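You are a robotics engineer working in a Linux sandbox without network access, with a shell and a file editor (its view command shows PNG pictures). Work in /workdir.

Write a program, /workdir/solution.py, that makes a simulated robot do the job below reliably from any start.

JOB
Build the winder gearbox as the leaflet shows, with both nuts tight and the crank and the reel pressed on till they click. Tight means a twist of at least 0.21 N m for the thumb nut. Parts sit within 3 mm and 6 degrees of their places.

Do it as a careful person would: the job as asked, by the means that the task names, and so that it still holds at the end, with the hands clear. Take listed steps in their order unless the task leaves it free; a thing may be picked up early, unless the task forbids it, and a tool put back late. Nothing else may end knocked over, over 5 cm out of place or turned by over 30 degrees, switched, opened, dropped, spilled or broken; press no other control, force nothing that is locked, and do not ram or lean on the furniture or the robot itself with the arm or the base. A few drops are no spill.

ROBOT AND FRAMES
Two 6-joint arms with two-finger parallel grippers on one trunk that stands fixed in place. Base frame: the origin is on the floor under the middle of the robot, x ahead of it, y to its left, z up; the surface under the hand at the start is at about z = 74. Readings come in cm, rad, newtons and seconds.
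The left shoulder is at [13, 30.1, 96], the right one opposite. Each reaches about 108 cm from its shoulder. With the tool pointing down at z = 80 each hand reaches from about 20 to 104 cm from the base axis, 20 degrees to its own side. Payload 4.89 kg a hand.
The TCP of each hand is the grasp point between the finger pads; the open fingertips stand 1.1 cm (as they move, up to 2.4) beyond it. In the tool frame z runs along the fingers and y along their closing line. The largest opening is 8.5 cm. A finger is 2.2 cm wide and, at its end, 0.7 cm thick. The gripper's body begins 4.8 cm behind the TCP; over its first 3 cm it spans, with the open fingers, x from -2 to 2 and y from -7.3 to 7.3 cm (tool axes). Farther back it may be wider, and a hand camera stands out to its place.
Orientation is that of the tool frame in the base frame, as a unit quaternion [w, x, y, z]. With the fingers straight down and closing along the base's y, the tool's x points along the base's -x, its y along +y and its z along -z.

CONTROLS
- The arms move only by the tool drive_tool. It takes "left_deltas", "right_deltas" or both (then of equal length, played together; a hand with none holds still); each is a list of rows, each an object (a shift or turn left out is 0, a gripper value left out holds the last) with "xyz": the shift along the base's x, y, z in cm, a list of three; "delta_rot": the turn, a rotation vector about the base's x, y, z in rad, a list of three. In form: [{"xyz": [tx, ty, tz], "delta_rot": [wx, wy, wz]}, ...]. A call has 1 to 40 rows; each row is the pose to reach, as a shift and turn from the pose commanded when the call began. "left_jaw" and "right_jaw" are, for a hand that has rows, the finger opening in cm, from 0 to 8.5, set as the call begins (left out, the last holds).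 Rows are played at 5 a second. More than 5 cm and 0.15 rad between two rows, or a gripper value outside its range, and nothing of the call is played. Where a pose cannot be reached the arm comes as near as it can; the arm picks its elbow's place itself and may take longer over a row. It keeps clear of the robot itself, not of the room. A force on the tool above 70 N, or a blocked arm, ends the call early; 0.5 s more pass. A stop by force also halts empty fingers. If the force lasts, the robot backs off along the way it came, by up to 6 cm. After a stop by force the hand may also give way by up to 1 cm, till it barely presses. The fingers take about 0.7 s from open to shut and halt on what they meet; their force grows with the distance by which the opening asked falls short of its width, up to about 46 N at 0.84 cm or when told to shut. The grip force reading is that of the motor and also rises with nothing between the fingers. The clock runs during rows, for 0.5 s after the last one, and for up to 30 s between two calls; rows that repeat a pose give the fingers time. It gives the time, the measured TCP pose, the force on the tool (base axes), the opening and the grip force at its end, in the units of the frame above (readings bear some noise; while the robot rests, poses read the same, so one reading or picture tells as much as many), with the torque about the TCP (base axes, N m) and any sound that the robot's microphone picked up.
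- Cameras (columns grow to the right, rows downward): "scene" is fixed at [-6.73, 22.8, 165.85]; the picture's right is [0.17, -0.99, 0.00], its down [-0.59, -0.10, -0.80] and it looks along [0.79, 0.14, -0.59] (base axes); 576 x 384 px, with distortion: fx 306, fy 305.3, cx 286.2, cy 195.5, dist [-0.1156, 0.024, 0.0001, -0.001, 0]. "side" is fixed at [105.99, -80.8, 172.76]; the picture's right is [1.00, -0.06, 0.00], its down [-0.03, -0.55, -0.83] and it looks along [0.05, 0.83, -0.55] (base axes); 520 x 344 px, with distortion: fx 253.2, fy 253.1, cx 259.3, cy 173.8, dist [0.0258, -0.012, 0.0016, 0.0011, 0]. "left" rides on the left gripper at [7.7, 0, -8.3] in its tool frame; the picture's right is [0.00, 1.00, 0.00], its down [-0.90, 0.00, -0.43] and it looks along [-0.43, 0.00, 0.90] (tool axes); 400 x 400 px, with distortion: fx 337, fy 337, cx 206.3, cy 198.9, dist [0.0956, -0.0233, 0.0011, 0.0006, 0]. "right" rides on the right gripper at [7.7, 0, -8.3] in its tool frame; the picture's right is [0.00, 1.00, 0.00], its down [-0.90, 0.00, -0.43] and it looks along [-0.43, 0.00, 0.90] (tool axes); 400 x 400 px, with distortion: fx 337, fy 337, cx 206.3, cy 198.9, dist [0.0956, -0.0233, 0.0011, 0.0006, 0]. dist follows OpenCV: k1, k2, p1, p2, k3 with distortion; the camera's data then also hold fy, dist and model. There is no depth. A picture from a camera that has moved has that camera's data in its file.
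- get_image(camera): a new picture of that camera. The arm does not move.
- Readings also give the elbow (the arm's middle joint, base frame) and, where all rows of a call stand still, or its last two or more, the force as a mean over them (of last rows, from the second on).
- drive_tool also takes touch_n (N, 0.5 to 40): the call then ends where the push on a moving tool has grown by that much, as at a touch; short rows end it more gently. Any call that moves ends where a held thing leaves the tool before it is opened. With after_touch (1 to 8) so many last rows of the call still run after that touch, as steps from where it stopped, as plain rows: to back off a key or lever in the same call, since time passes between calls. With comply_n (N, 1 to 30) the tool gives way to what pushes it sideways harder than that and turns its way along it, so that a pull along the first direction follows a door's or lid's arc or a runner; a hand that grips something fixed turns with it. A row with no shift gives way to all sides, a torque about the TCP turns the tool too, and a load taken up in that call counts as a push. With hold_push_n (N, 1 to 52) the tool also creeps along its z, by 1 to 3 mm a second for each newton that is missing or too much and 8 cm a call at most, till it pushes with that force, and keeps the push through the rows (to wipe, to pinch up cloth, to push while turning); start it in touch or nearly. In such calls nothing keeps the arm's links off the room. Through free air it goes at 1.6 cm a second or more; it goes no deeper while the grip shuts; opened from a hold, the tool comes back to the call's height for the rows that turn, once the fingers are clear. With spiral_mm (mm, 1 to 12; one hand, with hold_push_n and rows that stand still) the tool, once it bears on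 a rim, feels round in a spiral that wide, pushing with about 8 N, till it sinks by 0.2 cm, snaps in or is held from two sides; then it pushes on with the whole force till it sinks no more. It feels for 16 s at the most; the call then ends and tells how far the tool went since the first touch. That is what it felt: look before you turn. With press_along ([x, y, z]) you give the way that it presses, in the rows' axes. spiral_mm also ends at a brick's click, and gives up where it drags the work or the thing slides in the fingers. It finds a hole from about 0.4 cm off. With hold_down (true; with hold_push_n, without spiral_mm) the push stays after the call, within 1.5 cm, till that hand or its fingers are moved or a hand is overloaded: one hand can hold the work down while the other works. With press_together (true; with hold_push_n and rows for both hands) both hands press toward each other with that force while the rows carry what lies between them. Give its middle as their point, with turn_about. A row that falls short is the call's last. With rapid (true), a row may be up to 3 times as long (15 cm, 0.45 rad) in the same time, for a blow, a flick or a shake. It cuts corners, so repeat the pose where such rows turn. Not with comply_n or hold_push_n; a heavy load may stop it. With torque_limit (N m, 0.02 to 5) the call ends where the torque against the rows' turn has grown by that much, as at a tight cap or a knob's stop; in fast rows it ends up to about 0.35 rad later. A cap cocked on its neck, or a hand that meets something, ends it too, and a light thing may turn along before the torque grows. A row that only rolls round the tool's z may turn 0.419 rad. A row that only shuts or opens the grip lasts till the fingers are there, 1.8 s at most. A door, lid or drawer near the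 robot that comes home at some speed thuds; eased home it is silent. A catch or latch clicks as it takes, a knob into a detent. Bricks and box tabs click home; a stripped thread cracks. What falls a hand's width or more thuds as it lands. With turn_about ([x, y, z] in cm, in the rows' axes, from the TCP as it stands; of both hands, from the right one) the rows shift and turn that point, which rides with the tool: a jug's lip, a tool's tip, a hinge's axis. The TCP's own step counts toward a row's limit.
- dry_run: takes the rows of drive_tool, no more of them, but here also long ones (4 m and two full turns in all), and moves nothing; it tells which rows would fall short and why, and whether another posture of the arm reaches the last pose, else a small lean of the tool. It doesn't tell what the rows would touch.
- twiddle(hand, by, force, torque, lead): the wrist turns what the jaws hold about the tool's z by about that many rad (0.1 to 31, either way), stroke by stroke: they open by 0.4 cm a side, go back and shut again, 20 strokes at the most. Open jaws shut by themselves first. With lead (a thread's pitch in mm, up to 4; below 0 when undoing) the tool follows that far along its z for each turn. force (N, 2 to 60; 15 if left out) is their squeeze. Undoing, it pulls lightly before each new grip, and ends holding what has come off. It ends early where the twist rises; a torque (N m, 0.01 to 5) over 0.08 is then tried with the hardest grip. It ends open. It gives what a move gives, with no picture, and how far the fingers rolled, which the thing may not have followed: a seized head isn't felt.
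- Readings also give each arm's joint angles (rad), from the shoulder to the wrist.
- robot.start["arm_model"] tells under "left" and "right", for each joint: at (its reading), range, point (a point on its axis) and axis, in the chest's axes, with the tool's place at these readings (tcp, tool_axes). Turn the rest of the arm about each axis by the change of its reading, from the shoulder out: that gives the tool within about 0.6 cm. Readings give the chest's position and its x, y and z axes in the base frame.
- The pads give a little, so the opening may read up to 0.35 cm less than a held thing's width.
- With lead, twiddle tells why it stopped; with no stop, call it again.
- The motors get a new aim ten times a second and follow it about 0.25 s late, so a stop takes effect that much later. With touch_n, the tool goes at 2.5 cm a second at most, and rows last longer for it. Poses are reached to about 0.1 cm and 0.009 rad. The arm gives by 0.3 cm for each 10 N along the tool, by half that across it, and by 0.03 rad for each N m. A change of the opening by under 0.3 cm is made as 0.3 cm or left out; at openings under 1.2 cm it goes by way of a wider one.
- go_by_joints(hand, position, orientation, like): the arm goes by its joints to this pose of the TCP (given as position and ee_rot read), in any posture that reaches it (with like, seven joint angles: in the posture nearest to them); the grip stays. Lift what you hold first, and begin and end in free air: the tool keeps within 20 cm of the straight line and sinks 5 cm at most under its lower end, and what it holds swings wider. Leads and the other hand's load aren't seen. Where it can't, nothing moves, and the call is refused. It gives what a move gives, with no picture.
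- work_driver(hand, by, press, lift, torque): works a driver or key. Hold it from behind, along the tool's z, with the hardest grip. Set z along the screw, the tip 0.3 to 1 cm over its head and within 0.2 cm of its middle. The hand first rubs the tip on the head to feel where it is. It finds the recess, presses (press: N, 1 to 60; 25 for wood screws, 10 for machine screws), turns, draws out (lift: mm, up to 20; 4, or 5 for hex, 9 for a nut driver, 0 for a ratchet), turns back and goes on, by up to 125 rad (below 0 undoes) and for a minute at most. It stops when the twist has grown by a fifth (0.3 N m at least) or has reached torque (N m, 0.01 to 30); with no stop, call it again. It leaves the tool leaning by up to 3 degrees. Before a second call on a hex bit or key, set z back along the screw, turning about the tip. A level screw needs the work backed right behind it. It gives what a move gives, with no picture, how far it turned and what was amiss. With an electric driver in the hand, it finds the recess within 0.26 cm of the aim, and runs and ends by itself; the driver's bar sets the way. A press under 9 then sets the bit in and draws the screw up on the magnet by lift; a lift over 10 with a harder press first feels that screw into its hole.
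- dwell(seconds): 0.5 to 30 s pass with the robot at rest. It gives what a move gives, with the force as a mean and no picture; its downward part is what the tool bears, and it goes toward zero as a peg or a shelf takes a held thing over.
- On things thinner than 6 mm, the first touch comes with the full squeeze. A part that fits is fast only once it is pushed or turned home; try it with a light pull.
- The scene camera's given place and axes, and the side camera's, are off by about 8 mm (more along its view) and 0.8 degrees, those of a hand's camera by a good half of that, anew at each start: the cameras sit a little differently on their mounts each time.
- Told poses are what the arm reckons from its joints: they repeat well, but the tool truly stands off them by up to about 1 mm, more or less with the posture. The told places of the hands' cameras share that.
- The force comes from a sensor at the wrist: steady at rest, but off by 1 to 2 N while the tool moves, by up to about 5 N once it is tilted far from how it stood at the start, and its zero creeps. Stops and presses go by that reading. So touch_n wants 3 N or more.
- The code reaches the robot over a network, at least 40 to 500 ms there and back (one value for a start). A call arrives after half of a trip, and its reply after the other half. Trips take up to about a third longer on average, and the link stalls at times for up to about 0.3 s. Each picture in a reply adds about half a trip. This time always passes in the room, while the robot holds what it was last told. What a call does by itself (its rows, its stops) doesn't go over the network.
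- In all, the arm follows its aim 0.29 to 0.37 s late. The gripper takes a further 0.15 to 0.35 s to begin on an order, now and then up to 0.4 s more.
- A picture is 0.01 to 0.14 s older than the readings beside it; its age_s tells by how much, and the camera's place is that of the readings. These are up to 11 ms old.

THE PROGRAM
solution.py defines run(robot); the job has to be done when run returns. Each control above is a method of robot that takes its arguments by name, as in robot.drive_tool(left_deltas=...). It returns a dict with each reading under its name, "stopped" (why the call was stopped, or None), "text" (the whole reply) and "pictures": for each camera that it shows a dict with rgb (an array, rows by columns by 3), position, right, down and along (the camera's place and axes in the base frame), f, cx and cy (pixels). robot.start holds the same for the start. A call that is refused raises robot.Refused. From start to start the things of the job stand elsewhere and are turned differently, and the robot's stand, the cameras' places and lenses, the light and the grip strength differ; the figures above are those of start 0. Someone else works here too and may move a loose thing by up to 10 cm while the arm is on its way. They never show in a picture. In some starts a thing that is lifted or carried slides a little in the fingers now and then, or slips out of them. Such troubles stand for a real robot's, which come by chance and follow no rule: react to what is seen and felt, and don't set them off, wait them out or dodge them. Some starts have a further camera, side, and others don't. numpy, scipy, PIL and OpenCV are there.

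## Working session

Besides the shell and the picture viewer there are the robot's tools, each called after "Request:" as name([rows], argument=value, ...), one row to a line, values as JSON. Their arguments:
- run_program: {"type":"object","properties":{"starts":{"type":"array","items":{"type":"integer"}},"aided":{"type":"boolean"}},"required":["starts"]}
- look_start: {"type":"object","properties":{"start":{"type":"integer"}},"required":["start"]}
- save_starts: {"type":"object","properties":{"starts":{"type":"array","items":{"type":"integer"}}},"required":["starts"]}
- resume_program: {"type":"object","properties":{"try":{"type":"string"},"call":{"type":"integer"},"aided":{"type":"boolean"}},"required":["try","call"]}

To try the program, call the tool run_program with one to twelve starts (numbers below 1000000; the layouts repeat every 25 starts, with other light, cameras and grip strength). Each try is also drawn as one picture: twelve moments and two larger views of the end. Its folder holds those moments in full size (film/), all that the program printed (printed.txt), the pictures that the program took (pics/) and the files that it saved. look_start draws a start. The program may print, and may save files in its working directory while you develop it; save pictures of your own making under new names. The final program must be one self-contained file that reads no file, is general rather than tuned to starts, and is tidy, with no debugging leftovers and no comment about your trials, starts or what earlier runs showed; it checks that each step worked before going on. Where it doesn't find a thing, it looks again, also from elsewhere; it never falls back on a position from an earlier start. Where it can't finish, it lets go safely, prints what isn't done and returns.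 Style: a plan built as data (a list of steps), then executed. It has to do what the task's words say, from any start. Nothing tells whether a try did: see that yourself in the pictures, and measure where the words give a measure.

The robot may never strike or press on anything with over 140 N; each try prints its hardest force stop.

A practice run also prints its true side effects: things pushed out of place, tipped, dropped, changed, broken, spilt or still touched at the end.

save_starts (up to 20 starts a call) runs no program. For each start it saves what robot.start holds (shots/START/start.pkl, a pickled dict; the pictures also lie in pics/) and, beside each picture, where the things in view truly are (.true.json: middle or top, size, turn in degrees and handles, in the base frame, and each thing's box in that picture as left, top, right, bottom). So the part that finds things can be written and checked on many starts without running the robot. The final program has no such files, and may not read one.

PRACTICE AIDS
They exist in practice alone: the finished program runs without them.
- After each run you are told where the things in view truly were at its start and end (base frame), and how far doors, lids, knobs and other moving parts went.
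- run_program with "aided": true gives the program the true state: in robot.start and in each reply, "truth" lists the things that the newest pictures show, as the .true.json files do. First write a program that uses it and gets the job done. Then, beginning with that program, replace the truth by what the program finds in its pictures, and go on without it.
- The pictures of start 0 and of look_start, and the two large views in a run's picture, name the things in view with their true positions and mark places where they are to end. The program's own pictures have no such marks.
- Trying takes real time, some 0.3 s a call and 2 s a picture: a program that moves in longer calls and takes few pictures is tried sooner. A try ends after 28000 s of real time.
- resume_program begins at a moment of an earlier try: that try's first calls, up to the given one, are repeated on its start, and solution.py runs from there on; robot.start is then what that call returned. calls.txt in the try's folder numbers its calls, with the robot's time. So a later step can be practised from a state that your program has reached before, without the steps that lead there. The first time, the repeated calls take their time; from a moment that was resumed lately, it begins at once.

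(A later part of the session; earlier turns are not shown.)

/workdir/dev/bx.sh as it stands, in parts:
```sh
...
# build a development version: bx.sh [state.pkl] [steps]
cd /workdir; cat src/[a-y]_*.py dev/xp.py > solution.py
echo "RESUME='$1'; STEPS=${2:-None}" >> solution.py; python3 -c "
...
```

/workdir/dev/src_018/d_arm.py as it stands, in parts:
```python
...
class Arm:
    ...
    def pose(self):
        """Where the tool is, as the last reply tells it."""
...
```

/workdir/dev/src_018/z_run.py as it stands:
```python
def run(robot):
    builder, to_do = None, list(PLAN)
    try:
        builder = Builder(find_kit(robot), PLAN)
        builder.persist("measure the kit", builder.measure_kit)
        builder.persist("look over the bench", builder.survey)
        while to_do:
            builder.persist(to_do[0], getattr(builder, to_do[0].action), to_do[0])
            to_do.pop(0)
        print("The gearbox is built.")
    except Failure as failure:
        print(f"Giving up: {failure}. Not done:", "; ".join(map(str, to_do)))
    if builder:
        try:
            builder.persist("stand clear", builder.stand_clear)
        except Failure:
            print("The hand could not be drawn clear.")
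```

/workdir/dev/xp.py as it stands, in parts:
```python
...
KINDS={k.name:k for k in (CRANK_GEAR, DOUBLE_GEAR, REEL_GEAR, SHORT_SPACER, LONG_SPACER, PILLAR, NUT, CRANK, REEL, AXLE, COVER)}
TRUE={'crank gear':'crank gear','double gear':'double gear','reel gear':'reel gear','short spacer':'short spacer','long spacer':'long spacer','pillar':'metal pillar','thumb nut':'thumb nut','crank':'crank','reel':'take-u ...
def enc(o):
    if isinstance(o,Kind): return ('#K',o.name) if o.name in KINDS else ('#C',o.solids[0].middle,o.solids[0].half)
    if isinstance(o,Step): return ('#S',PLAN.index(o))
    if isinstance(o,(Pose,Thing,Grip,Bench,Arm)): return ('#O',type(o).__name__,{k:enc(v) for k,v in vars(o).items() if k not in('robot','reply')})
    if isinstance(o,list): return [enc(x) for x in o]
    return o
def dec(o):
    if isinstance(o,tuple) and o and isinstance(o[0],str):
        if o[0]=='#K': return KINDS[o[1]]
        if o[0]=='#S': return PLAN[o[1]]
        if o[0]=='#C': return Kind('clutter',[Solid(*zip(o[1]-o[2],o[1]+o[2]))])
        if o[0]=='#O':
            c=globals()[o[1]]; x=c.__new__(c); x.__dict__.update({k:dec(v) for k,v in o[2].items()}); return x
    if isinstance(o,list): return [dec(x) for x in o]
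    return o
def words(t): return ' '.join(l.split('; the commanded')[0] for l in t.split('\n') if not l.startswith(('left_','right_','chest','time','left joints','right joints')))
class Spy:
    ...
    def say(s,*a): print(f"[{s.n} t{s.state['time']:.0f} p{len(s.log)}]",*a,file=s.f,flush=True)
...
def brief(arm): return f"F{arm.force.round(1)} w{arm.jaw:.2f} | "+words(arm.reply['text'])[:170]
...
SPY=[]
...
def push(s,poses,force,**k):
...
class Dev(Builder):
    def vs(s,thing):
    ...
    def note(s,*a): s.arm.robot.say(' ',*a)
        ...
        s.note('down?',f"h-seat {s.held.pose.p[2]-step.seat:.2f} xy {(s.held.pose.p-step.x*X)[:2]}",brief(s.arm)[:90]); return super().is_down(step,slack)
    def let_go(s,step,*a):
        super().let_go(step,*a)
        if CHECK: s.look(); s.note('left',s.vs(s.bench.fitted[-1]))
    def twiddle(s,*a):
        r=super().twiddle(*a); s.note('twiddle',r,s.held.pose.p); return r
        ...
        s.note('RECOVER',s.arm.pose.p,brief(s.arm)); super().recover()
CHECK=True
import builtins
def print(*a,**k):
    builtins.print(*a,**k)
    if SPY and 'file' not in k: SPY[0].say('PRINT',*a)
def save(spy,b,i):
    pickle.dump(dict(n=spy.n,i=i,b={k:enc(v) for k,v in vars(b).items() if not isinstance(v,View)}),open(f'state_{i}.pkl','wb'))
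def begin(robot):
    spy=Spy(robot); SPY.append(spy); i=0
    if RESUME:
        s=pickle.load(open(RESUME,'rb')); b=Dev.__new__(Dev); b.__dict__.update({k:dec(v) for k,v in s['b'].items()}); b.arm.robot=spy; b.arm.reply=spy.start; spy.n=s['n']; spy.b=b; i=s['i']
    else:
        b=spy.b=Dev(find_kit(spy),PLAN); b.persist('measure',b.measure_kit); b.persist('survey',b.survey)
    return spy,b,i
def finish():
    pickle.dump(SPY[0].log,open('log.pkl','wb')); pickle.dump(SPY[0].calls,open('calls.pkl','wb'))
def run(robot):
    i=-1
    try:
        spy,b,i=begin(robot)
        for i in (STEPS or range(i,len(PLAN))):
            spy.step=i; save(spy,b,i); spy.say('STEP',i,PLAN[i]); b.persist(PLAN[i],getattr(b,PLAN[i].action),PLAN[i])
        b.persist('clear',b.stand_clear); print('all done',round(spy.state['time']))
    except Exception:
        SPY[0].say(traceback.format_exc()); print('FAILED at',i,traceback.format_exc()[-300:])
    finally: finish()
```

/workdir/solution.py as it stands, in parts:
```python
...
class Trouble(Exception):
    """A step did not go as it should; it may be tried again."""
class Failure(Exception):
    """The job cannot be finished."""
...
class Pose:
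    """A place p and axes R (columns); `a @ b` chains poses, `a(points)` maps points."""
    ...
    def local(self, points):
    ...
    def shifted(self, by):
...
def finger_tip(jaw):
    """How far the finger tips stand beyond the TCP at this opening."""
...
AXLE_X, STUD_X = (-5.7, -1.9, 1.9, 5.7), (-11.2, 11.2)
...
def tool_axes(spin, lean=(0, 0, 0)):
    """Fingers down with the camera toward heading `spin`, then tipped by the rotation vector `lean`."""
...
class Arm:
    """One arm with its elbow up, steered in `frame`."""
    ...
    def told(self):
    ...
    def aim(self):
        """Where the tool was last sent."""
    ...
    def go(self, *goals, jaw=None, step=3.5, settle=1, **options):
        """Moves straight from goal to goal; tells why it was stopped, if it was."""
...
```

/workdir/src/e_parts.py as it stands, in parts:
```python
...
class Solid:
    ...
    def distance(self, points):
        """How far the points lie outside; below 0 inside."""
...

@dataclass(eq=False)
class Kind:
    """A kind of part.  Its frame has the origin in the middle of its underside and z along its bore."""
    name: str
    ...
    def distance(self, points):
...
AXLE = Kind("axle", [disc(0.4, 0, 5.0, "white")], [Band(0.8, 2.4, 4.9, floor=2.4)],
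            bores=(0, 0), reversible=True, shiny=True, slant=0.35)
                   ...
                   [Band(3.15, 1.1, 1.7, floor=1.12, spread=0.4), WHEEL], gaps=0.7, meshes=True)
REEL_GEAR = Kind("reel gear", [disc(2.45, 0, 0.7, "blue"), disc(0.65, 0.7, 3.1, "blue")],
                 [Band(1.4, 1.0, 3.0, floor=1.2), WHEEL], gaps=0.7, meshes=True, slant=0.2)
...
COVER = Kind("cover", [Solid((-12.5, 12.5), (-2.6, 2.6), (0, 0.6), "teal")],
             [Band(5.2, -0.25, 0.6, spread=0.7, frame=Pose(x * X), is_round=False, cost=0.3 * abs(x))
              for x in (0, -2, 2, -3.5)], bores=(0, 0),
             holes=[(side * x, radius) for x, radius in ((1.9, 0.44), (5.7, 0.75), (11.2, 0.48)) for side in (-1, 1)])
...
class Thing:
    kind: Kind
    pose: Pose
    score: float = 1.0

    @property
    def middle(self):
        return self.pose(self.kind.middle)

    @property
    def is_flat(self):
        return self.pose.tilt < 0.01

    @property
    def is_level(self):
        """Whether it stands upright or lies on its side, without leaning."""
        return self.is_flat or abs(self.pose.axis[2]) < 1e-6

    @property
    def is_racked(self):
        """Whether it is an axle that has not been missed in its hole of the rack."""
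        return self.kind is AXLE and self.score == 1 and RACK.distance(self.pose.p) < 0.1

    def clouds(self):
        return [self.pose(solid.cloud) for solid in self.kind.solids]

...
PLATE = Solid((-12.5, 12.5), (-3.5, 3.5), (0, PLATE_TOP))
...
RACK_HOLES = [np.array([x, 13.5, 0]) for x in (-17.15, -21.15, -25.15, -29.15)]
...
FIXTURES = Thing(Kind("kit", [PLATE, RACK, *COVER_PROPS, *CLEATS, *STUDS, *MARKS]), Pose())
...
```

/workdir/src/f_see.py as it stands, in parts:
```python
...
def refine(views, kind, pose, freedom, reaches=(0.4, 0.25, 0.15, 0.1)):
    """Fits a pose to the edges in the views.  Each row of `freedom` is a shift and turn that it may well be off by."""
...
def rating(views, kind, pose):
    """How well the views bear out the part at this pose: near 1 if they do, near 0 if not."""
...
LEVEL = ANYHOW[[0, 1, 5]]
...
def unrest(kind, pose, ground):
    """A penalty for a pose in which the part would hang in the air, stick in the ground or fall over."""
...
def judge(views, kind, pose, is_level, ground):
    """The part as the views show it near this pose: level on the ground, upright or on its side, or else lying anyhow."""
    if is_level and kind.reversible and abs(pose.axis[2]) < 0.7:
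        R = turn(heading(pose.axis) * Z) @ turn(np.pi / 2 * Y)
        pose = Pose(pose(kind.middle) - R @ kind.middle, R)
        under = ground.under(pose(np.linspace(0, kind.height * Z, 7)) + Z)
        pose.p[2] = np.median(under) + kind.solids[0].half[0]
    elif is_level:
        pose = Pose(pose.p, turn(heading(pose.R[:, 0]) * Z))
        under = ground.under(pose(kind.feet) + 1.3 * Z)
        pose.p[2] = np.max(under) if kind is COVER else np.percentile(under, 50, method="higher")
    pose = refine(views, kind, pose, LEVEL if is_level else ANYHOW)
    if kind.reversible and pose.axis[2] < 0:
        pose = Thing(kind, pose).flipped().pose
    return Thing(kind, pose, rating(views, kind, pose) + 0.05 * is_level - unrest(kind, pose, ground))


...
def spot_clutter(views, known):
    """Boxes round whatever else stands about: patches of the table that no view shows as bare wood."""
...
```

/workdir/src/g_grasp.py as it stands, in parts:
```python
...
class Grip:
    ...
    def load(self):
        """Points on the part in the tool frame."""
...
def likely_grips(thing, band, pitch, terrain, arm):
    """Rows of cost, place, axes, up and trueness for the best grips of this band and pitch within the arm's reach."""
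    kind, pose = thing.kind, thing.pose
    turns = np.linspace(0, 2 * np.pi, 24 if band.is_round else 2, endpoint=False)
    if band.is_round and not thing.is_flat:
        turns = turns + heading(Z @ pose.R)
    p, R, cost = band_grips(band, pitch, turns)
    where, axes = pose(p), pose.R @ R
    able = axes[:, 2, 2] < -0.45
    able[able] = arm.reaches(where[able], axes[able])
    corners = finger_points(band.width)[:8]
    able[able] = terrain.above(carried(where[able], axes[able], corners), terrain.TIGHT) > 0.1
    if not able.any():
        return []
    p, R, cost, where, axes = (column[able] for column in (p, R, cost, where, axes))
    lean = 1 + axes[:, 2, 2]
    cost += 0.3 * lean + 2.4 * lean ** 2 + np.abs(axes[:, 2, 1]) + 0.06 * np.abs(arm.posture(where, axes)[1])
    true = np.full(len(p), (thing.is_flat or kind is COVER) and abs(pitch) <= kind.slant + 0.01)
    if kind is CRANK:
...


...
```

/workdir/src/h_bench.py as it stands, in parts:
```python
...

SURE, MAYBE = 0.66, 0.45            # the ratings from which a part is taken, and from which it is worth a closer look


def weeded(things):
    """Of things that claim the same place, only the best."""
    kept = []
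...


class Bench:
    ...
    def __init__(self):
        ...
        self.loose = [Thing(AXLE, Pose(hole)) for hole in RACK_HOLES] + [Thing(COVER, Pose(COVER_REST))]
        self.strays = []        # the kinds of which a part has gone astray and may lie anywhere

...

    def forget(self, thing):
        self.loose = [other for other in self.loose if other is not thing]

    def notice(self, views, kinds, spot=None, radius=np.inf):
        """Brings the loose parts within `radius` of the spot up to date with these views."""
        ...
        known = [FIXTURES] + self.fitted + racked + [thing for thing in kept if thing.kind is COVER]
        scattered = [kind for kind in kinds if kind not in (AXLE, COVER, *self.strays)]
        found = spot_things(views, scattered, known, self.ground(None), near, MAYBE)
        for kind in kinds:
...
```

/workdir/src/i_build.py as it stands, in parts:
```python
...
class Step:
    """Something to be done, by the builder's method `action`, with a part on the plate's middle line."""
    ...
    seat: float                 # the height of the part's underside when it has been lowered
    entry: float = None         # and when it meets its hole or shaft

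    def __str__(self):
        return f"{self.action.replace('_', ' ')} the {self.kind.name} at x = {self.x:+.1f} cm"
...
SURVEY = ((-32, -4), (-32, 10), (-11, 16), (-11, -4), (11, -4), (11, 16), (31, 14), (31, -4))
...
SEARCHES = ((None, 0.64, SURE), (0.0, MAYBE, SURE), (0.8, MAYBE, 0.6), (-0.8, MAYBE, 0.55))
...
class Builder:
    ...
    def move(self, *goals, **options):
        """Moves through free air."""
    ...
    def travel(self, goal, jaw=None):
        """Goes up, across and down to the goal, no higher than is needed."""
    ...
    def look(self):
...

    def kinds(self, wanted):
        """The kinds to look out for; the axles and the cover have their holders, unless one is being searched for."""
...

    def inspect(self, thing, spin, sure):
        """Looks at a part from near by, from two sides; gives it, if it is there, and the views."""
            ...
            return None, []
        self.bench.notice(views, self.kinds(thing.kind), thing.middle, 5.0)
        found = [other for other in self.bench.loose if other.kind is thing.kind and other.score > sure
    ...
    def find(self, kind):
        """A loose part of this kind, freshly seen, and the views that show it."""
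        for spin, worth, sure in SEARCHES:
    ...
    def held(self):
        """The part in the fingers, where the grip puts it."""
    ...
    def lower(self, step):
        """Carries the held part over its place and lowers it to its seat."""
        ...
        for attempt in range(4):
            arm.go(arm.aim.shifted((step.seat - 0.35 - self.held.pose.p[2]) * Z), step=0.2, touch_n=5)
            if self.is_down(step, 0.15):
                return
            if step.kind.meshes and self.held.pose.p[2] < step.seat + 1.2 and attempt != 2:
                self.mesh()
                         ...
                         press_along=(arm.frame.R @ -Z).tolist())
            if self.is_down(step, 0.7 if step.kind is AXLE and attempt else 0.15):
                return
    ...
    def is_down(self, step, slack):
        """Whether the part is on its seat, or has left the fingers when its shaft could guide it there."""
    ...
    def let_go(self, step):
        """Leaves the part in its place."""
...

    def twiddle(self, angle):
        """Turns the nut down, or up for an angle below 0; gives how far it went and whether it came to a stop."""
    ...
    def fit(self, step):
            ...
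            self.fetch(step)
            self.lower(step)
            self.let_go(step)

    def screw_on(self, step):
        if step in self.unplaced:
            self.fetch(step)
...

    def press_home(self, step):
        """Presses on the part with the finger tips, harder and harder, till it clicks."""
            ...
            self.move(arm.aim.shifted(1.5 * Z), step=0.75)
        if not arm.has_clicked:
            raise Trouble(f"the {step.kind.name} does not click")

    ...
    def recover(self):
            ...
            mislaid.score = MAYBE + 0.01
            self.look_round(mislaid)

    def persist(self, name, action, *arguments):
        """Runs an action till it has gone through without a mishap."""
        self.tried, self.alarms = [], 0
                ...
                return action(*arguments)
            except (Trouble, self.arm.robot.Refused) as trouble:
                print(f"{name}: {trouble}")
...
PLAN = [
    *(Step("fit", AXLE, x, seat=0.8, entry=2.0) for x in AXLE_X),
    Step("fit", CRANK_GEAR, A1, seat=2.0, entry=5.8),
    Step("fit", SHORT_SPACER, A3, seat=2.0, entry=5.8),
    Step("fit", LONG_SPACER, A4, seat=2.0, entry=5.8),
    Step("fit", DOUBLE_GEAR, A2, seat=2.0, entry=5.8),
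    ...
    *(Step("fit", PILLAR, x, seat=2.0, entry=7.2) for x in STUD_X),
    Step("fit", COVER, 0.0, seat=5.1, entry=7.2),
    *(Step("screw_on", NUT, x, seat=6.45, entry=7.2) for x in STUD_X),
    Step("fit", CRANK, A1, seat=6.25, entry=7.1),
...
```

View /workdir/dev/a.png

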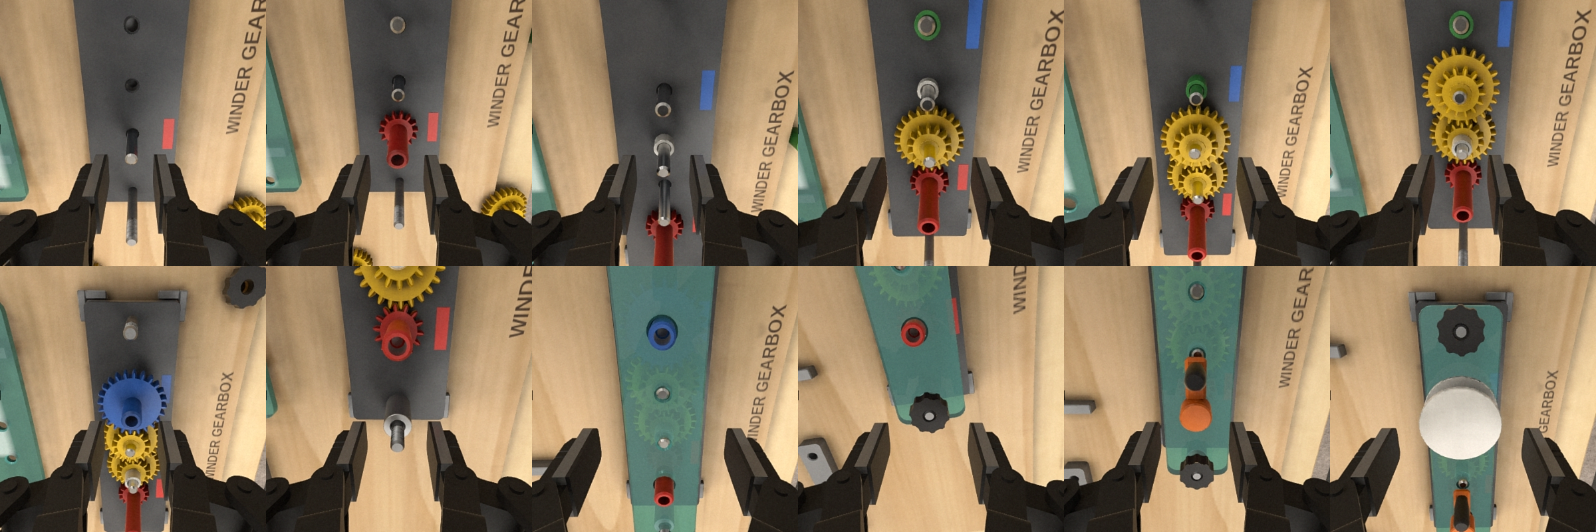

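```bash
cd /workdir; awk '/STEP 13/{f=1} /STEP 14/{f=0} f' runs/018_start15/trace.txt | cut -c1-250 | head -40; echo; grep -h -A6 "STEP 13" runs/018_start{1,2,3,5,8,10,12,18,19}/trace.txt | grep -E "held|down\?|push" | cut -c1-150 | head -40
```

```text
[326 t623 p82] STEP 13 fit the cover at x = +0.0 cm
[331 t630 p84]   inspect cover [ 0.04 11.95  1.5 ] T0 s0.92 -> cover [-0.01 12.    1.5 ] T0 s0.89 truth-est [-0.07 -0.02  0.01] T0
[337 t642 p85]   picked w5.20 pitch0 rest0 true1 rough0 tip[ 0.    0.04 -0.54]
[340 t646 p86]   held truth-est [-0.12  0.01  0.05] T0
[340 t646 p86]   slide [0.1  0.64]
[342 t651 p86]   down? h-seat 1.19 xy [ 0.04 -0.01] F[-0.9 -0.6 -0.1] w5.20 | stopped in row 11 (left hand): the force on the tool changed by 
[343 t660 p86]   ! drive_tool the left tool went since the first touch: [-0.01, 0.02, -0.35] stopped in row 3 (left hand): it sank and bears again, or is held from two sides
[343 t660 p86]   push 10 4 [ 0.05 -0.01  5.81] the left tool went since the first touch: [-0.01, 0.02, -0.35] stopped in row 3 (left hand): it sank and bears again, or is held from two sides | after [ 0.3 -0.4  0. ] [0.01 0.06 7.34]
[343 t660 p86]   down? h-seat 0.71 xy [ 0.05 -0.01] F[ 0.3 -0.4  0. ] w5.20 | the left tool went since the first touch: [-0.01, 0.02, -0.35] s
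[344 t662 p86]   down? h-seat 0.71 xy [ 0.05 -0.01] F[-0.3 -0.3  0.4] w5.20 | stopped in row 3 (left hand): the force on the tool changed by a
[345 t668 p86]   ! drive_tool the left tool went since the first touch: [-0.06, 0.01, -0.06] stopped in row 3 (left hand): it sank and bears again, or is held from two sides
[345 t668 p86]   push 10 6 [ 0.08 -0.05  5.75] the left tool went since the first touch: [-0.06, 0.01, -0.06] stopped in row 3 (left hand): it sank and bears again, or is held from two sides | after [-0.7 -0.1  0. ] [0.06 0.01 7.28]
[345 t668 p86]   down? h-seat 0.65 xy [ 0.08 -0.05] F[-0.7 -0.1  0. ] w5.20 | the left tool went since the first touch: [-0.06, 0.01, -0.06] s
[346 t670 p86]   down? h-seat 0.65 xy [ 0.08 -0.03] F[-0.4 -0.4  0.3] w5.20 | stopped in row 3 (left hand): the force on the tool changed by a
[347 t677 p86]   ! drive_tool the left tool went since the first touch: [-0.06, -0.01, -0.09] stopped in row 3 (left hand): it sank and bears again, or is held from two sides
[347 t677 p86]   push 10 6 [ 0.09 -0.02  5.66] the left tool went since the first touch: [-0.06, -0.01, -0.09] stopped in row 3 (left hand): it sank and bears again, or is held from two sides | after [-1.2 -0.5  0.2] [0.07 0.03 7.19]
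[347 t677 p86]   down? h-seat 0.56 xy [ 0.09 -0.02] F[-1.2 -0.5  0.2] w5.20 | the left tool went since the first touch: [-0.06, -0.01, -0.09] 
[348 t678 p86]   down? h-seat 0.56 xy [ 0.07 -0.  ] F[-1.1 -0.8  0.5] w5.20 | stopped in row 4 (left hand): the force on the tool changed by a
[349 t685 p86]   ! drive_tool the left tool went since the first touch: [-0.1, 0.02, -0.06] stopped in row 3 (left hand): it sank and bears again, or is held from two sides
[349 t685 p86]   push 10 6 [ 0.11 -0.06  5.61] the left tool went since the first touch: [-0.1, 0.02, -0.06] stopped in row 3 (left hand): it sank and bears again, or is held from two sides | after [-1.5  0.6 -0.1] [ 0.1  -0.02  7.14]
[349 t685 p86]   down? h-seat 0.51 xy [ 0.11 -0.06] F[-1.5  0.6 -0.1] w5.20 | the left tool went since the first touch: [-0.1, 0.02, -0.06] st
[349 t685 p86] PRINT fit the cover at x = +0.0 cm: the cover does not go down onto its seat
[349 t685 p86]   RECOVER [ 0.1  -0.02  7.14] F[-1.5  0.6 -0.1] w5.20 | the left tool went since the first touch: [-0.1, 0.02, -0.06] stopped in row 3 (left hand): it sank and bears again, or is held from two sides
[360 t703 p88]   inspect cover [-0.01 12.02  2.97] T0 s1.00 -> cover [-0.19 12.17  1.5 ] T0 s0.72 truth-est [-0.04 -0.2   0.51] T3
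[366 t716 p89]   picked w5.17 pitch0 rest0 true1 rough0 tip[ 0.02  0.03 -0.54]
[370 t725 p90]   held truth-est [ 0.1  -0.04  0.58] T3
[370 t725 p90]   slide [0.22 0.51]
[372 t731 p90]   down? h-seat 0.52 xy [-0.1  -0.03] F[-0.6 -0.4 -1.5] w5.17 | stopped in row 14 (left hand): the force on the tool changed by 
[373 t735 p90]   ! drive_tool the left tool went since the first touch: [0.06, -0.01, -0.63] stopped in row 3 (left hand): it sank and bears again, or is held from two sides
[373 t735 p90]   push 10 4 [-0.09  0.04  4.56] the left tool went since the first touch: [0.06, -0.01, -0.63] stopped in row 3 (left hand): it sank and bears again, or is held from two sides | after [-1.2 -1.5  0.5] [-0.18 -0.    6.1 ]
[373 t735 p90]   down? h-seat -0.54 xy [-0.09  0.04] F[-1.2 -1.5  0.5] w5.17 | the left tool went since the first touch: [0.06, -0.01, -0.63] s
[377 t739 p91]   left truth-est [0.03 0.02 0.01] T0

[321 t607 p80]   held truth-est [-0.03 -0.03  0.01] T0
[323 t613 p80]   down? h-seat -0.02 xy [0.04 0.02] F[0.7 0.  0.3] w5.20 | stopped in row 16 (left hand): the force on the tool changed by as 
[344 t597 p83]   held truth-est [-0.1  -0.02  0.01] T0
[346 t600 p83]   down? h-seat 1.90 xy [0.03 0.03] F[ 0.2  0.3 -0.7] w5.21 | stopped in row 6 (right hand): the force on the tool changed by 
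[347 t608 p83]   ! drive_tool the right tool went since the first touch: [-0.12, -0.01, -0.02] stopped in row 3 (right hand): it sank and bears again,
[402 t701 p96]   held truth-est [-0.1   0.03  0.01] T0
[404 t706 p96]   down? h-seat 0.10 xy [-0.01 -0.05] F[ 0.3 -1.4  0.6] w5.20 | stopped in row 16 (left hand): the force on the tool changed by 
[375 t646 p89]   held truth-est [-0.02 -0.03 -0.11] T0
[377 t652 p89]   down? h-seat -0.01 xy [0.07 0.03] F[ 0.8 -0.6  0.7] w5.21 | stopped in row 16 (left hand): the force on the tool changed by 
[341 t669 p85]   held truth-est [-0.06 -0.05 -0.03] T0
[343 t675 p85]   down? h-seat -0.01 xy [ 0.01 -0.01] F[ 0.6 -0.3  1.6] w5.21 | stopped in row 16 (left hand): the force on the tool changed by 
[394 t734 p98]   held truth-est [-0.08 -0.12 -0.01] T0
[396 t740 p98]   down? h-seat 0.00 xy [0.04 0.03] F[-0.5 -0.9  0.5] w5.20 | stopped in row 16 (left hand): the force on the tool changed by 
[392 t755 p112]   held truth-est [ 0.08  0.02 -0.11] T0
[394 t760 p112]   down? h-seat 0.02 xy [0.02 0.08] F[-0.6  0.4  1. ] w5.20 | stopped in row 16 (right hand): the force on the tool changed by
[294 t594 p74]   held truth-est [ 0.07  0.05 -0.02] T0
[296 t600 p74]   down? h-seat -0.03 xy [0.05 0.03] F[1.3 1.1 0.6] w5.21 | stopped in row 16 (left hand): the force on the tool changed by as 
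[414 t722 p98]   held truth-est [-0.02 -0.08 -0.17] T0
[416 t728 p98]   down? h-seat 0.01 xy [0.01 0.04] F[ 0.1 -0.3  1.3] w5.20 | stopped in row 16 (left hand): the force on the tool changed by 
```

```bash
cd /workdir; python3 - <<'EOF'
p='src/e_parts.py'; s=open(p).read()
old=s[s.index("    @property\n    def is_racked(self):"):s.index("    def clouds(self):")]
new='''    @property
    def rack_hole(self):
        """The hole of the rack that it stands in, if it is an axle that surely does."""
        holes = (hole for hole in RACK_HOLES if np.linalg.norm(self.pose.p - hole) < 0.4)
        return next(holes, None) if self.kind is AXLE and self.is_flat and self.score > SURE else None

'''
EOF
grep -n "is_racked" src/*.py; grep -h -A8 -E "STEP [0-3] " runs/018_start{1,2,3,5,8}/trace.txt | grep -E "down\?" | awk '{print $6}' | tr '\n' ' '; ls runs/018_start15; sed -n 338,352p runs/018_start15/calls.txt | cut -c1-150
```

```text
src/e_parts.py:141:    def is_racked(self):
src/h_bench.py:36:        racked = [thing for thing in self.loose if thing.is_racked]
src/i_build.py:183:                thing, views = (likely, []) if likely.is_racked else self.inspect(likely, spin or 0.0, sure)
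-0.02 0.92 0.02 0.06 0.03 1.01 -0.02 0.94 -0.02 -0.02 0.92 -0.02 0.05 -0.04 -0.02 -0.03 -0.06 -0.03 0.95 -0.01 -0.06 0.96 -0.03 0.89 -0.01 0.02 0.05 calls.pkl
calls.txt
film
film.png
log.pkl
pics
printed.txt
solution.py
state_0.pkl
state_1.pkl
state_10.pkl
state_11.pkl
state_12.pkl
state_13.pkl
state_14.pkl
state_15.pkl
state_16.pkl
state_17.pkl
state_18.pkl
state_19.pkl
state_2.pkl
state_3.pkl
state_4.pkl
state_5.pkl
state_6.pkl
state_7.pkl
state_8.pkl
state_9.pkl
trace.txt
338 643.6 s drive_tool
339 646.2 s drive_tool
340 646.4 s get_image
341 648.0 s drive_tool
342 650.9 s drive_tool
343 660.1 s drive_tool
344 661.6 s drive_tool
345 668.1 s drive_tool
346 669.5 s drive_tool
347 676.7 s drive_tool
348 678.1 s drive_tool
349 684.6 s drive_tool
350 686.1 s drive_tool
351 687.3 s drive_tool
352 690.0 s drive_tool
```

```bash
cd /workdir; python3 - <<'EOF'
def edit(p,*pairs):
    s=open(p).read()
    for a,b in pairs:
        if isinstance(a,tuple): a=s[s.index(a[0]):s.index(a[1],s.index(a[0]))]
        assert s.count(a)==1,(p,a,s.count(a))
        s=s.replace(a,b)
    open(p,'w').write(s)
open('dev/ed.py','w').write('''def edit(p,*pairs):
    p='/workdir/'+p; s=open(p).read()
    for a,b in pairs:
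        if isinstance(a,tuple): a=s[s.index(a[0]):s.index(a[1],s.index(a[0]))]
        assert s.count(a)==1,(p,a,s.count(a))
        s=s.replace(a,b)
    open(p,'w').write(s)
''')
edit('src/e_parts.py',(('''        """Whether it is an axle that has not been missed''','    def clouds'),'''        """Whether it is an axle that surely stands in a hole of the rack."""
        return self.score > SURE and any(np.array_equal(self.pose.p, hole) for hole in RACK_HOLES)

'''),('''@dataclass(eq=False)
class Thing:
''','''SURE, MAYBE = 0.66, 0.45            # the scores from which a part is taken, and from which it is worth a closer look


@dataclass(eq=False)
class Thing:
'''))
edit('src/h_bench.py',(('SURE, MAYBE = ','def weeded'),''),
('''    def forget(self, thing):''','''    def count(self, kind):
        return sum(thing.kind is kind and thing.score > SURE for thing in self.loose)

    def forget(self, thing):'''),
("self.strays = []  ","self.strays = set()"),
("        scattered = [kind for kind in kinds if kind not in (AXLE, COVER, *self.strays)]\n","        scattered = [kind for kind in kinds if kind not in (AXLE, COVER, *self.strays)]\n"))
edit('src/f_see.py',('''    return Thing(kind, pose, rating(views, kind, pose) + 0.05 * is_level - unrest(kind, pose, ground))
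''','''    score = rating(views, kind, pose) + 0.05 * is_level - unrest(kind, pose, ground)
    for hole in RACK_HOLES:
        if kind is AXLE and pose.tilt < 0.01 and np.linalg.norm(pose.p - hole) < 0.4:
            pose = Pose(hole)
    return Thing(kind, pose, score)
'''))
edit('src/g_grasp.py',("(thing.is_flat or kind is COVER) and abs(pitch)","thing.is_flat and abs(pitch)"))
edit('src/i_build.py',
(('    def kinds(self, wanted):','    def inspect('),'''    @property
    def kinds(self):
        return list(dict.fromkeys(step.kind for step in self.unplaced))

    def surplus(self, kind):
        """How many more loose parts of this kind are in sight than are still to be fitted."""
        return self.bench.count(kind) - sum(step.kind is kind for step in self.unplaced)

    def survey(self, spin=0.0):
        """Looks over the whole board and its surroundings."""
        views = list(filter(None, (self.view(np.array([x, y, 0.0]), 33, spin=spin) for x, y in SURVEY)))
        for view in views:
            self.bench.notice([view], self.kinds)
        self.bench.clutter = spot_clutter(views, [FIXTURES] + self.bench.fitted + self.bench.loose)

    def look_round(self, thing):
        """Looks over the surroundings of the place where a part has gone missing."""
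        self.bench.strays.add(thing.kind)
        view = self.view(thing.middle * [1, 1, 0], 33)
        if view:
            self.bench.notice([view], list(dict.fromkeys(self.kinds + [thing.kind])), thing.middle, 16.0)

'''),
("self.bench.notice(views, self.kinds(thing.kind), thing.middle, 5.0)","self.bench.notice(views, self.kinds, thing.middle, 5.0)"),
(('''        """A loose part of this kind, freshly seen''','''                thing, views = (likely'''),'''        """A loose part of this kind, freshly seen, and the views that show it.  One that is in the way comes first."""
        def urgency(thing):
            in_the_way = PLATE.distance(thing.middle * [1, 1, 0]) < 2
            return min(thing.score, 0.75) + 0.2 * in_the_way - 0.001 * np.linalg.norm(thing.middle - self.arm.aim.p)

        for spin, worth, sure in SEARCHES:
            if spin is not None:
                self.bench.strays.add(kind)
                self.survey(spin)
            doubted = []
            for _ in range(6):
                rest = [thing for thing in self.bench.loose if thing.kind is kind and thing.score > worth
                        and all(np.linalg.norm(thing.middle - spot) > 1.5 for spot in doubted)]
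                if not rest:
                    break
                likely = max(rest, key=urgency)
'''),
(('''            arm.go(arm.aim.shifted((step.seat - 0.35''','''            if step.kind.meshes and'''),'''            arm.go(arm.aim.shifted((step.seat - 0.35 - self.held.pose.p[2]) * Z), step=0.2, touch_n=5)
            if self.is_down(step, step.slack):
                return
'''),
("            if self.is_down(step, 0.7 if step.kind is AXLE and attempt else 0.15):","            if self.is_down(step, 0.7 if step.kind is AXLE and attempt else step.slack):"),
("    entry: float = None         # and when it meets its hole or shaft\n","    entry: float = None         # and when it meets its hole or shaft\n    slack: float = 0.15         # how far above its seat it may be let go\n"),
(('    def twiddle(self','    def twiddle(self, angle'),'') if 0 else ('''    def twiddle(self, angle):''','''    def confirm(self, step):
        """Looks whether the part just let go of is on its seat; if that is not plain, whether it lies elsewhere."""
        view, thing = self.look(), self.bench.fitted[-1]
        if rating([view], step.kind, refine([view], step.kind, thing.pose, LEVEL / 2, (0.25, 0.15))) < 0.25:
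            self.look_round(thing)
            if self.surplus(step.kind) > 0:
                self.unplaced.append(step)
                self.bench.fitted.remove(thing)
                raise Trouble(f"the {step.kind.name} has not stayed on its seat")

    def touch(self, step, x):
        """Sets the shut finger tips on the part at x; gives how far it stands above its place there."""
        top = Pose([x, 0, step.seat + step.kind.solids[0].head[0, 2] + finger_tip(0)], tool_axes(0))
        self.travel(top.shifted(2.5 * Z), 0)
        self.arm.go(top.shifted(-0.5 * Z), step=0.3, touch_n=5)
        return self.arm.pose.p[2] - top.p[2]

    def twiddle(self, angle):'''),
('''            self.lower(step)
            self.let_go(step)

    def screw_on''','''            self.lower(step)
            self.let_go(step)
            self.confirm(step)

    def screw_on'''),
(('    def press_home(self','        if not arm.has_clicked:\n            raise'),'''    def press_down(self, step):
        """Feels whether the part is right down on its seat, and presses it harder and harder where it is not."""
        arm = self.arm
        for force in (10, 15, 20, 25, 30):
            is_seated = True
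            for x in (-8.5, 8.5) if step.kind is COVER else (step.x,):
                if self.touch(step, x) > 0.2:
                    is_seated = False
                    arm.push([arm.aim] * 8, force)
                self.move(arm.aim.shifted(1.5 * Z), step=0.75)
            if is_seated:
                return
        raise Failure(f"the {step.kind.name} stays above its seat")

    def press_home(self, step):
        """Presses on the part, harder and harder, till it clicks."""
        arm = self.arm
        for force in (22, 32, 42, 52):
            if arm.has_clicked:
                break
            self.touch(step, step.x)
            arm.push([arm.aim] * 12, force)
            self.move(arm.aim.shifted(1.5 * Z), step=0.75)
'''),
('''            self.look_round(mislaid)
''','''            self.look_round(mislaid)
            if self.surplus(mislaid.kind) < 0:
                self.survey()
'''),
('''    *(Step("fit", AXLE, x, seat=0.8, entry=2.0) for x in AXLE_X),
''','''    *(Step("fit", AXLE, x, seat=0.8, entry=2.0) for x in AXLE_X),
    *(Step("press_down", AXLE, x, seat=0.8) for x in AXLE_X),
'''),
('''    Step("fit", COVER, 0.0, seat=5.1, entry=7.2),
''','''    Step("fit", COVER, 0.0, seat=5.1, entry=7.2, slack=1.4),
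    Step("press_down", COVER, 0.0, seat=5.1),
'''),
)
edit('dev/xp.py',("""    def let_go(s,step,*a):
        super().let_go(step,*a)
        if CHECK: s.look(); s.note('left',s.vs(s.bench.fitted[-1]))
""","""    def confirm(s,step):
        super().confirm(step); s.note('left',s.vs(s.bench.fitted[-1]))
    def touch(s,*a):
        r=super().touch(*a); s.note('touch',round(r,2),brief(s.arm)[:60]); return r
"""),("CHECK=True\n",""),
("    if isinstance(o,list): return [enc(x) for x in o]\n","    if isinstance(o,list): return [enc(x) for x in o]\n    if isinstance(o,set): return {enc(x) for x in o}\n"),
("    if isinstance(o,list): return [dec(x) for x in o]\n","    if isinstance(o,list): return [dec(x) for x in o]\n    if isinstance(o,set): return {dec(x) for x in o}\n"),
("    if isinstance(o,Step): return ('#S',PLAN.index(o))","    if isinstance(o,Step): return ('#T',str(o))"),
("        if o[0]=='#S': return PLAN[o[1]]","        if o[0]=='#S': return [p for p in PLAN if p.action!='press_down'][o[1]]\n        if o[0]=='#T': return next(p for p in PLAN if str(p)==o[1])"),
("x.__dict__.update({k:dec(v) for k,v in o[2].items()}); return x","x.__dict__.update({k:dec(v) for k,v in o[2].items()})\n            if c is Bench: x.__dict__.setdefault('strays',set())\n            return x"))
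EOF
cat > dev/m8.py <<'EOF'

def run(robot):
    try:
        spy,b,i=begin(robot); arm=b.arm; arm.aim_in_base=arm.told.shifted(arm.bias); step=[p for p in PLAN if p.kind is COVER][0]
        l=pickle.load(open('/workdir/runs/018_start15/log.pkl','rb'))[85]; b.grip=dec(l['b']['grip']); b.bench=dec(l['b']['bench'])
        def tell(tag):
            for c in('side','scene',arm.hand):
                try: spy.get_image(camera=c)
                except Exception as e: pass
            print(tag,[(t['name'][:9],arm.frame.local(t['centre']).round(2).tolist(),t.get('tilt')) for t in spy.truth if t['name'] in('acrylic cover','reel gear')])
        print(b.held.pose.p); tell('held'); b.let_go(step); tell('free')
        b.press_down(PLAN[PLAN.index(step)+1]); tell('pressed')
    except Exception:
        SPY[0].say(traceback.format_exc()); print('FAILED',traceback.format_exc()[-300:])
    finally: finish()
EOF
bash dev/bx.sh /workdir/runs/018_start15/state_13.pkl; cat dev/m8.py >> solution.py; python3 -c "
import pickle; l=pickle.load(open('/workdir/runs/018_start15/log.pkl','rb'))[85]; print(l['n'],l['name'])"
```

```text
call 326
340 fit/lower
```

Request:
resume_program(try="018_start15", call=342, aided=true)

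```text
start 15: the program ran to its end; ended at 675 s after 20 calls; force stops 0; side effects: none; picture: runs/020_start15/film.png
truly, at the start (base frame, cm): steel axle middle [97.0, 34.8, 77.5], turned -135.0 degrees; steel axle middle [94.2, 32.0, 77.5], turned -135.0 degrees; crank gear middle [98.9, 59.1, 75.2], turned -52.0 degrees; short spacer middle [59.8, 26.2, 75.5], turned 131.0 degrees; long spacer middle [69.2, 34.8, 76.0], turned 164.0 degrees; double gear middle [82.1, 47.4, 76.0], turned 59.0 degrees; double gear middle [91.3, 42.9, 76.0], turned 178.0 degrees; reel gear middle [61.7, 34.7, 76.2], turned 156.0 degrees; short spacer middle [55.4, -0.2, 75.5], turned -134.0 degrees; metal pillar middle [57.1, 5.6, 76.5], turned -19.0 degrees; metal pillar middle [51.4, 24.0, 75.5], turned -86.0 degrees; acrylic cover middle [81.0, 20.9, 76.5], turned -135.0 degrees; thumb nut middle [54.8, 14.9, 75.7], turned -141.0 degrees; thumb nut middle [43.0, 9.7, 75.3], turned 140.0 degrees; crank middle [47.2, 13.0, 75.9], turned -14.0 degrees; take-up reel middle [70.5, -3.6, 75.1], turned -151.0 degrees
truly, at the end (base frame, cm): steel axle middle [73.8, 30.7, 78.3], turned -90.0 degrees; crank gear middle [76.5, 33.4, 79.5], turned 118.0 degrees; double gear middle [73.8, 30.7, 78.0], turned 78.0 degrees; metal pillar middle [64.5, 21.4, 78.5], turned 57.0 degrees; acrylic cover middle [72.5, 29.4, 80.4], turned -135.0 degrees; thumb nut middle [54.8, 14.9, 75.7], turned -141.0 degrees; thumb nut middle [43.0, 9.7, 75.2], turned 141.0 degrees; crank middle [47.2, 13.0, 75.9], turned -14.0 degrees; take-up reel middle [70.5, -3.6, 75.1], turned -151.0 degrees; gearbox base middle [72.5, 29.3, 78.6], turned -135.0 degrees; gearbox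 kit board middle [75.3, 26.5, 75.1], turned -135.0 degrees; address label middle [52.5, -10.8, 81.5], turned -135.0 degrees; label feeder middle [55.9, -14.2, 77.7], turned -135.0 degrees; gearbox leaflet middle [99.7, 2.6, 87.3], turned -131.0 degrees
[ 0.02 -0.01  6.26]
held [('reel gear', [5.75, -0.03, 5.51], 0), ('acrylic c', [-0.05, -0.05, 6.61], 1)]
free [('reel gear', [5.75, -0.03, 5.51], 0), ('acrylic c', [-0.05, -0.05, 5.41], 0)]
pressed [('acrylic c', [-0.05, -0.05, 5.41], 0)]
```

```bash
cd /workdir; cut -c1-200 runs/020_start15/trace.txt
```

```text
[326 t651 p0] PRINT [ 0.02 -0.01  6.26]
[329 t651 p1] PRINT held [('reel gear', [5.75, -0.03, 5.51], 0), ('acrylic c', [-0.05, -0.05, 6.61], 1)]
[335 t656 p2] PRINT free [('reel gear', [5.75, -0.03, 5.51], 0), ('acrylic c', [-0.05, -0.05, 5.41], 0)]
[338 t664 p2]   touch 0.01 F[-1.1 -0.6  0.3] w0.00 | stopped in row 12 (left hand): the
[342 t672 p2]   touch -0.02 F[-1.3 -0.3  0.4] w0.00 | stopped in row 11 (left hand): the
[346 t674 p3] PRINT pressed [('acrylic c', [-0.05, -0.05, 5.41], 0)]
```

```bash
cd /workdir; python3 - <<'EOF'
exec(open('dev/ed.py').read())
edit('src/i_build.py',("            except (Trouble, self.arm.robot.Refused) as trouble:","            except (Trouble, self.arm.robot.Refused, ValueError, IndexError, cv2.error) as trouble:"))
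edit('src/z_run.py',("    except Failure as failure:","    except (Failure, robot.Refused) as failure:"))
edit('dev/xp.py',("    if SPY and 'file' not in k: SPY[0].say('PRINT',*a)\n","""    if SPY and 'file' not in k: SPY[0].say('PRINT',*a)
    if SPY and sys.exc_info()[0] not in(None,Trouble): SPY[0].say('BUG',traceback.format_exc())
DROPS=0; DUE=set(); RNG=[]
_drive=Arm.drive
def drive(s,poses,jaw=None,**k):
    spy=s.robot; b=getattr(spy,'b',None)
    if b and b.grip and spy.step in DUE and len(poses)>=5 and not k:
        DUE.discard(spy.step); n=int(RNG[0].integers(1,len(poses)-2)); _drive(s,poses[:n]); spy.say('INJECT drop at',b.held.middle)
        _drive(s,poses[n:],s.jaw+1.5); _drive(s,poses[-1:]*3); return _drive(s,poses[-1:]*2,0)
    return _drive(s,poses,jaw,**k)
Arm.drive=drive
"""),
("        for i in (STEPS or","""        RNG.append(np.random.default_rng(int(abs(b.arm.mount.p[0]*1e7))%100000)); DUE.update(RNG[0].choice([n for n,p in enumerate(PLAN) if p.entry],DROPS,replace=False).tolist())
        for i in (STEPS or"""))
EOF
bash dev/bx.sh; echo "DROPS=3" >> solution.py; mkdir -p dev/src_021; cp src/*.py dev/src_021/
```

```text
(no output)
```

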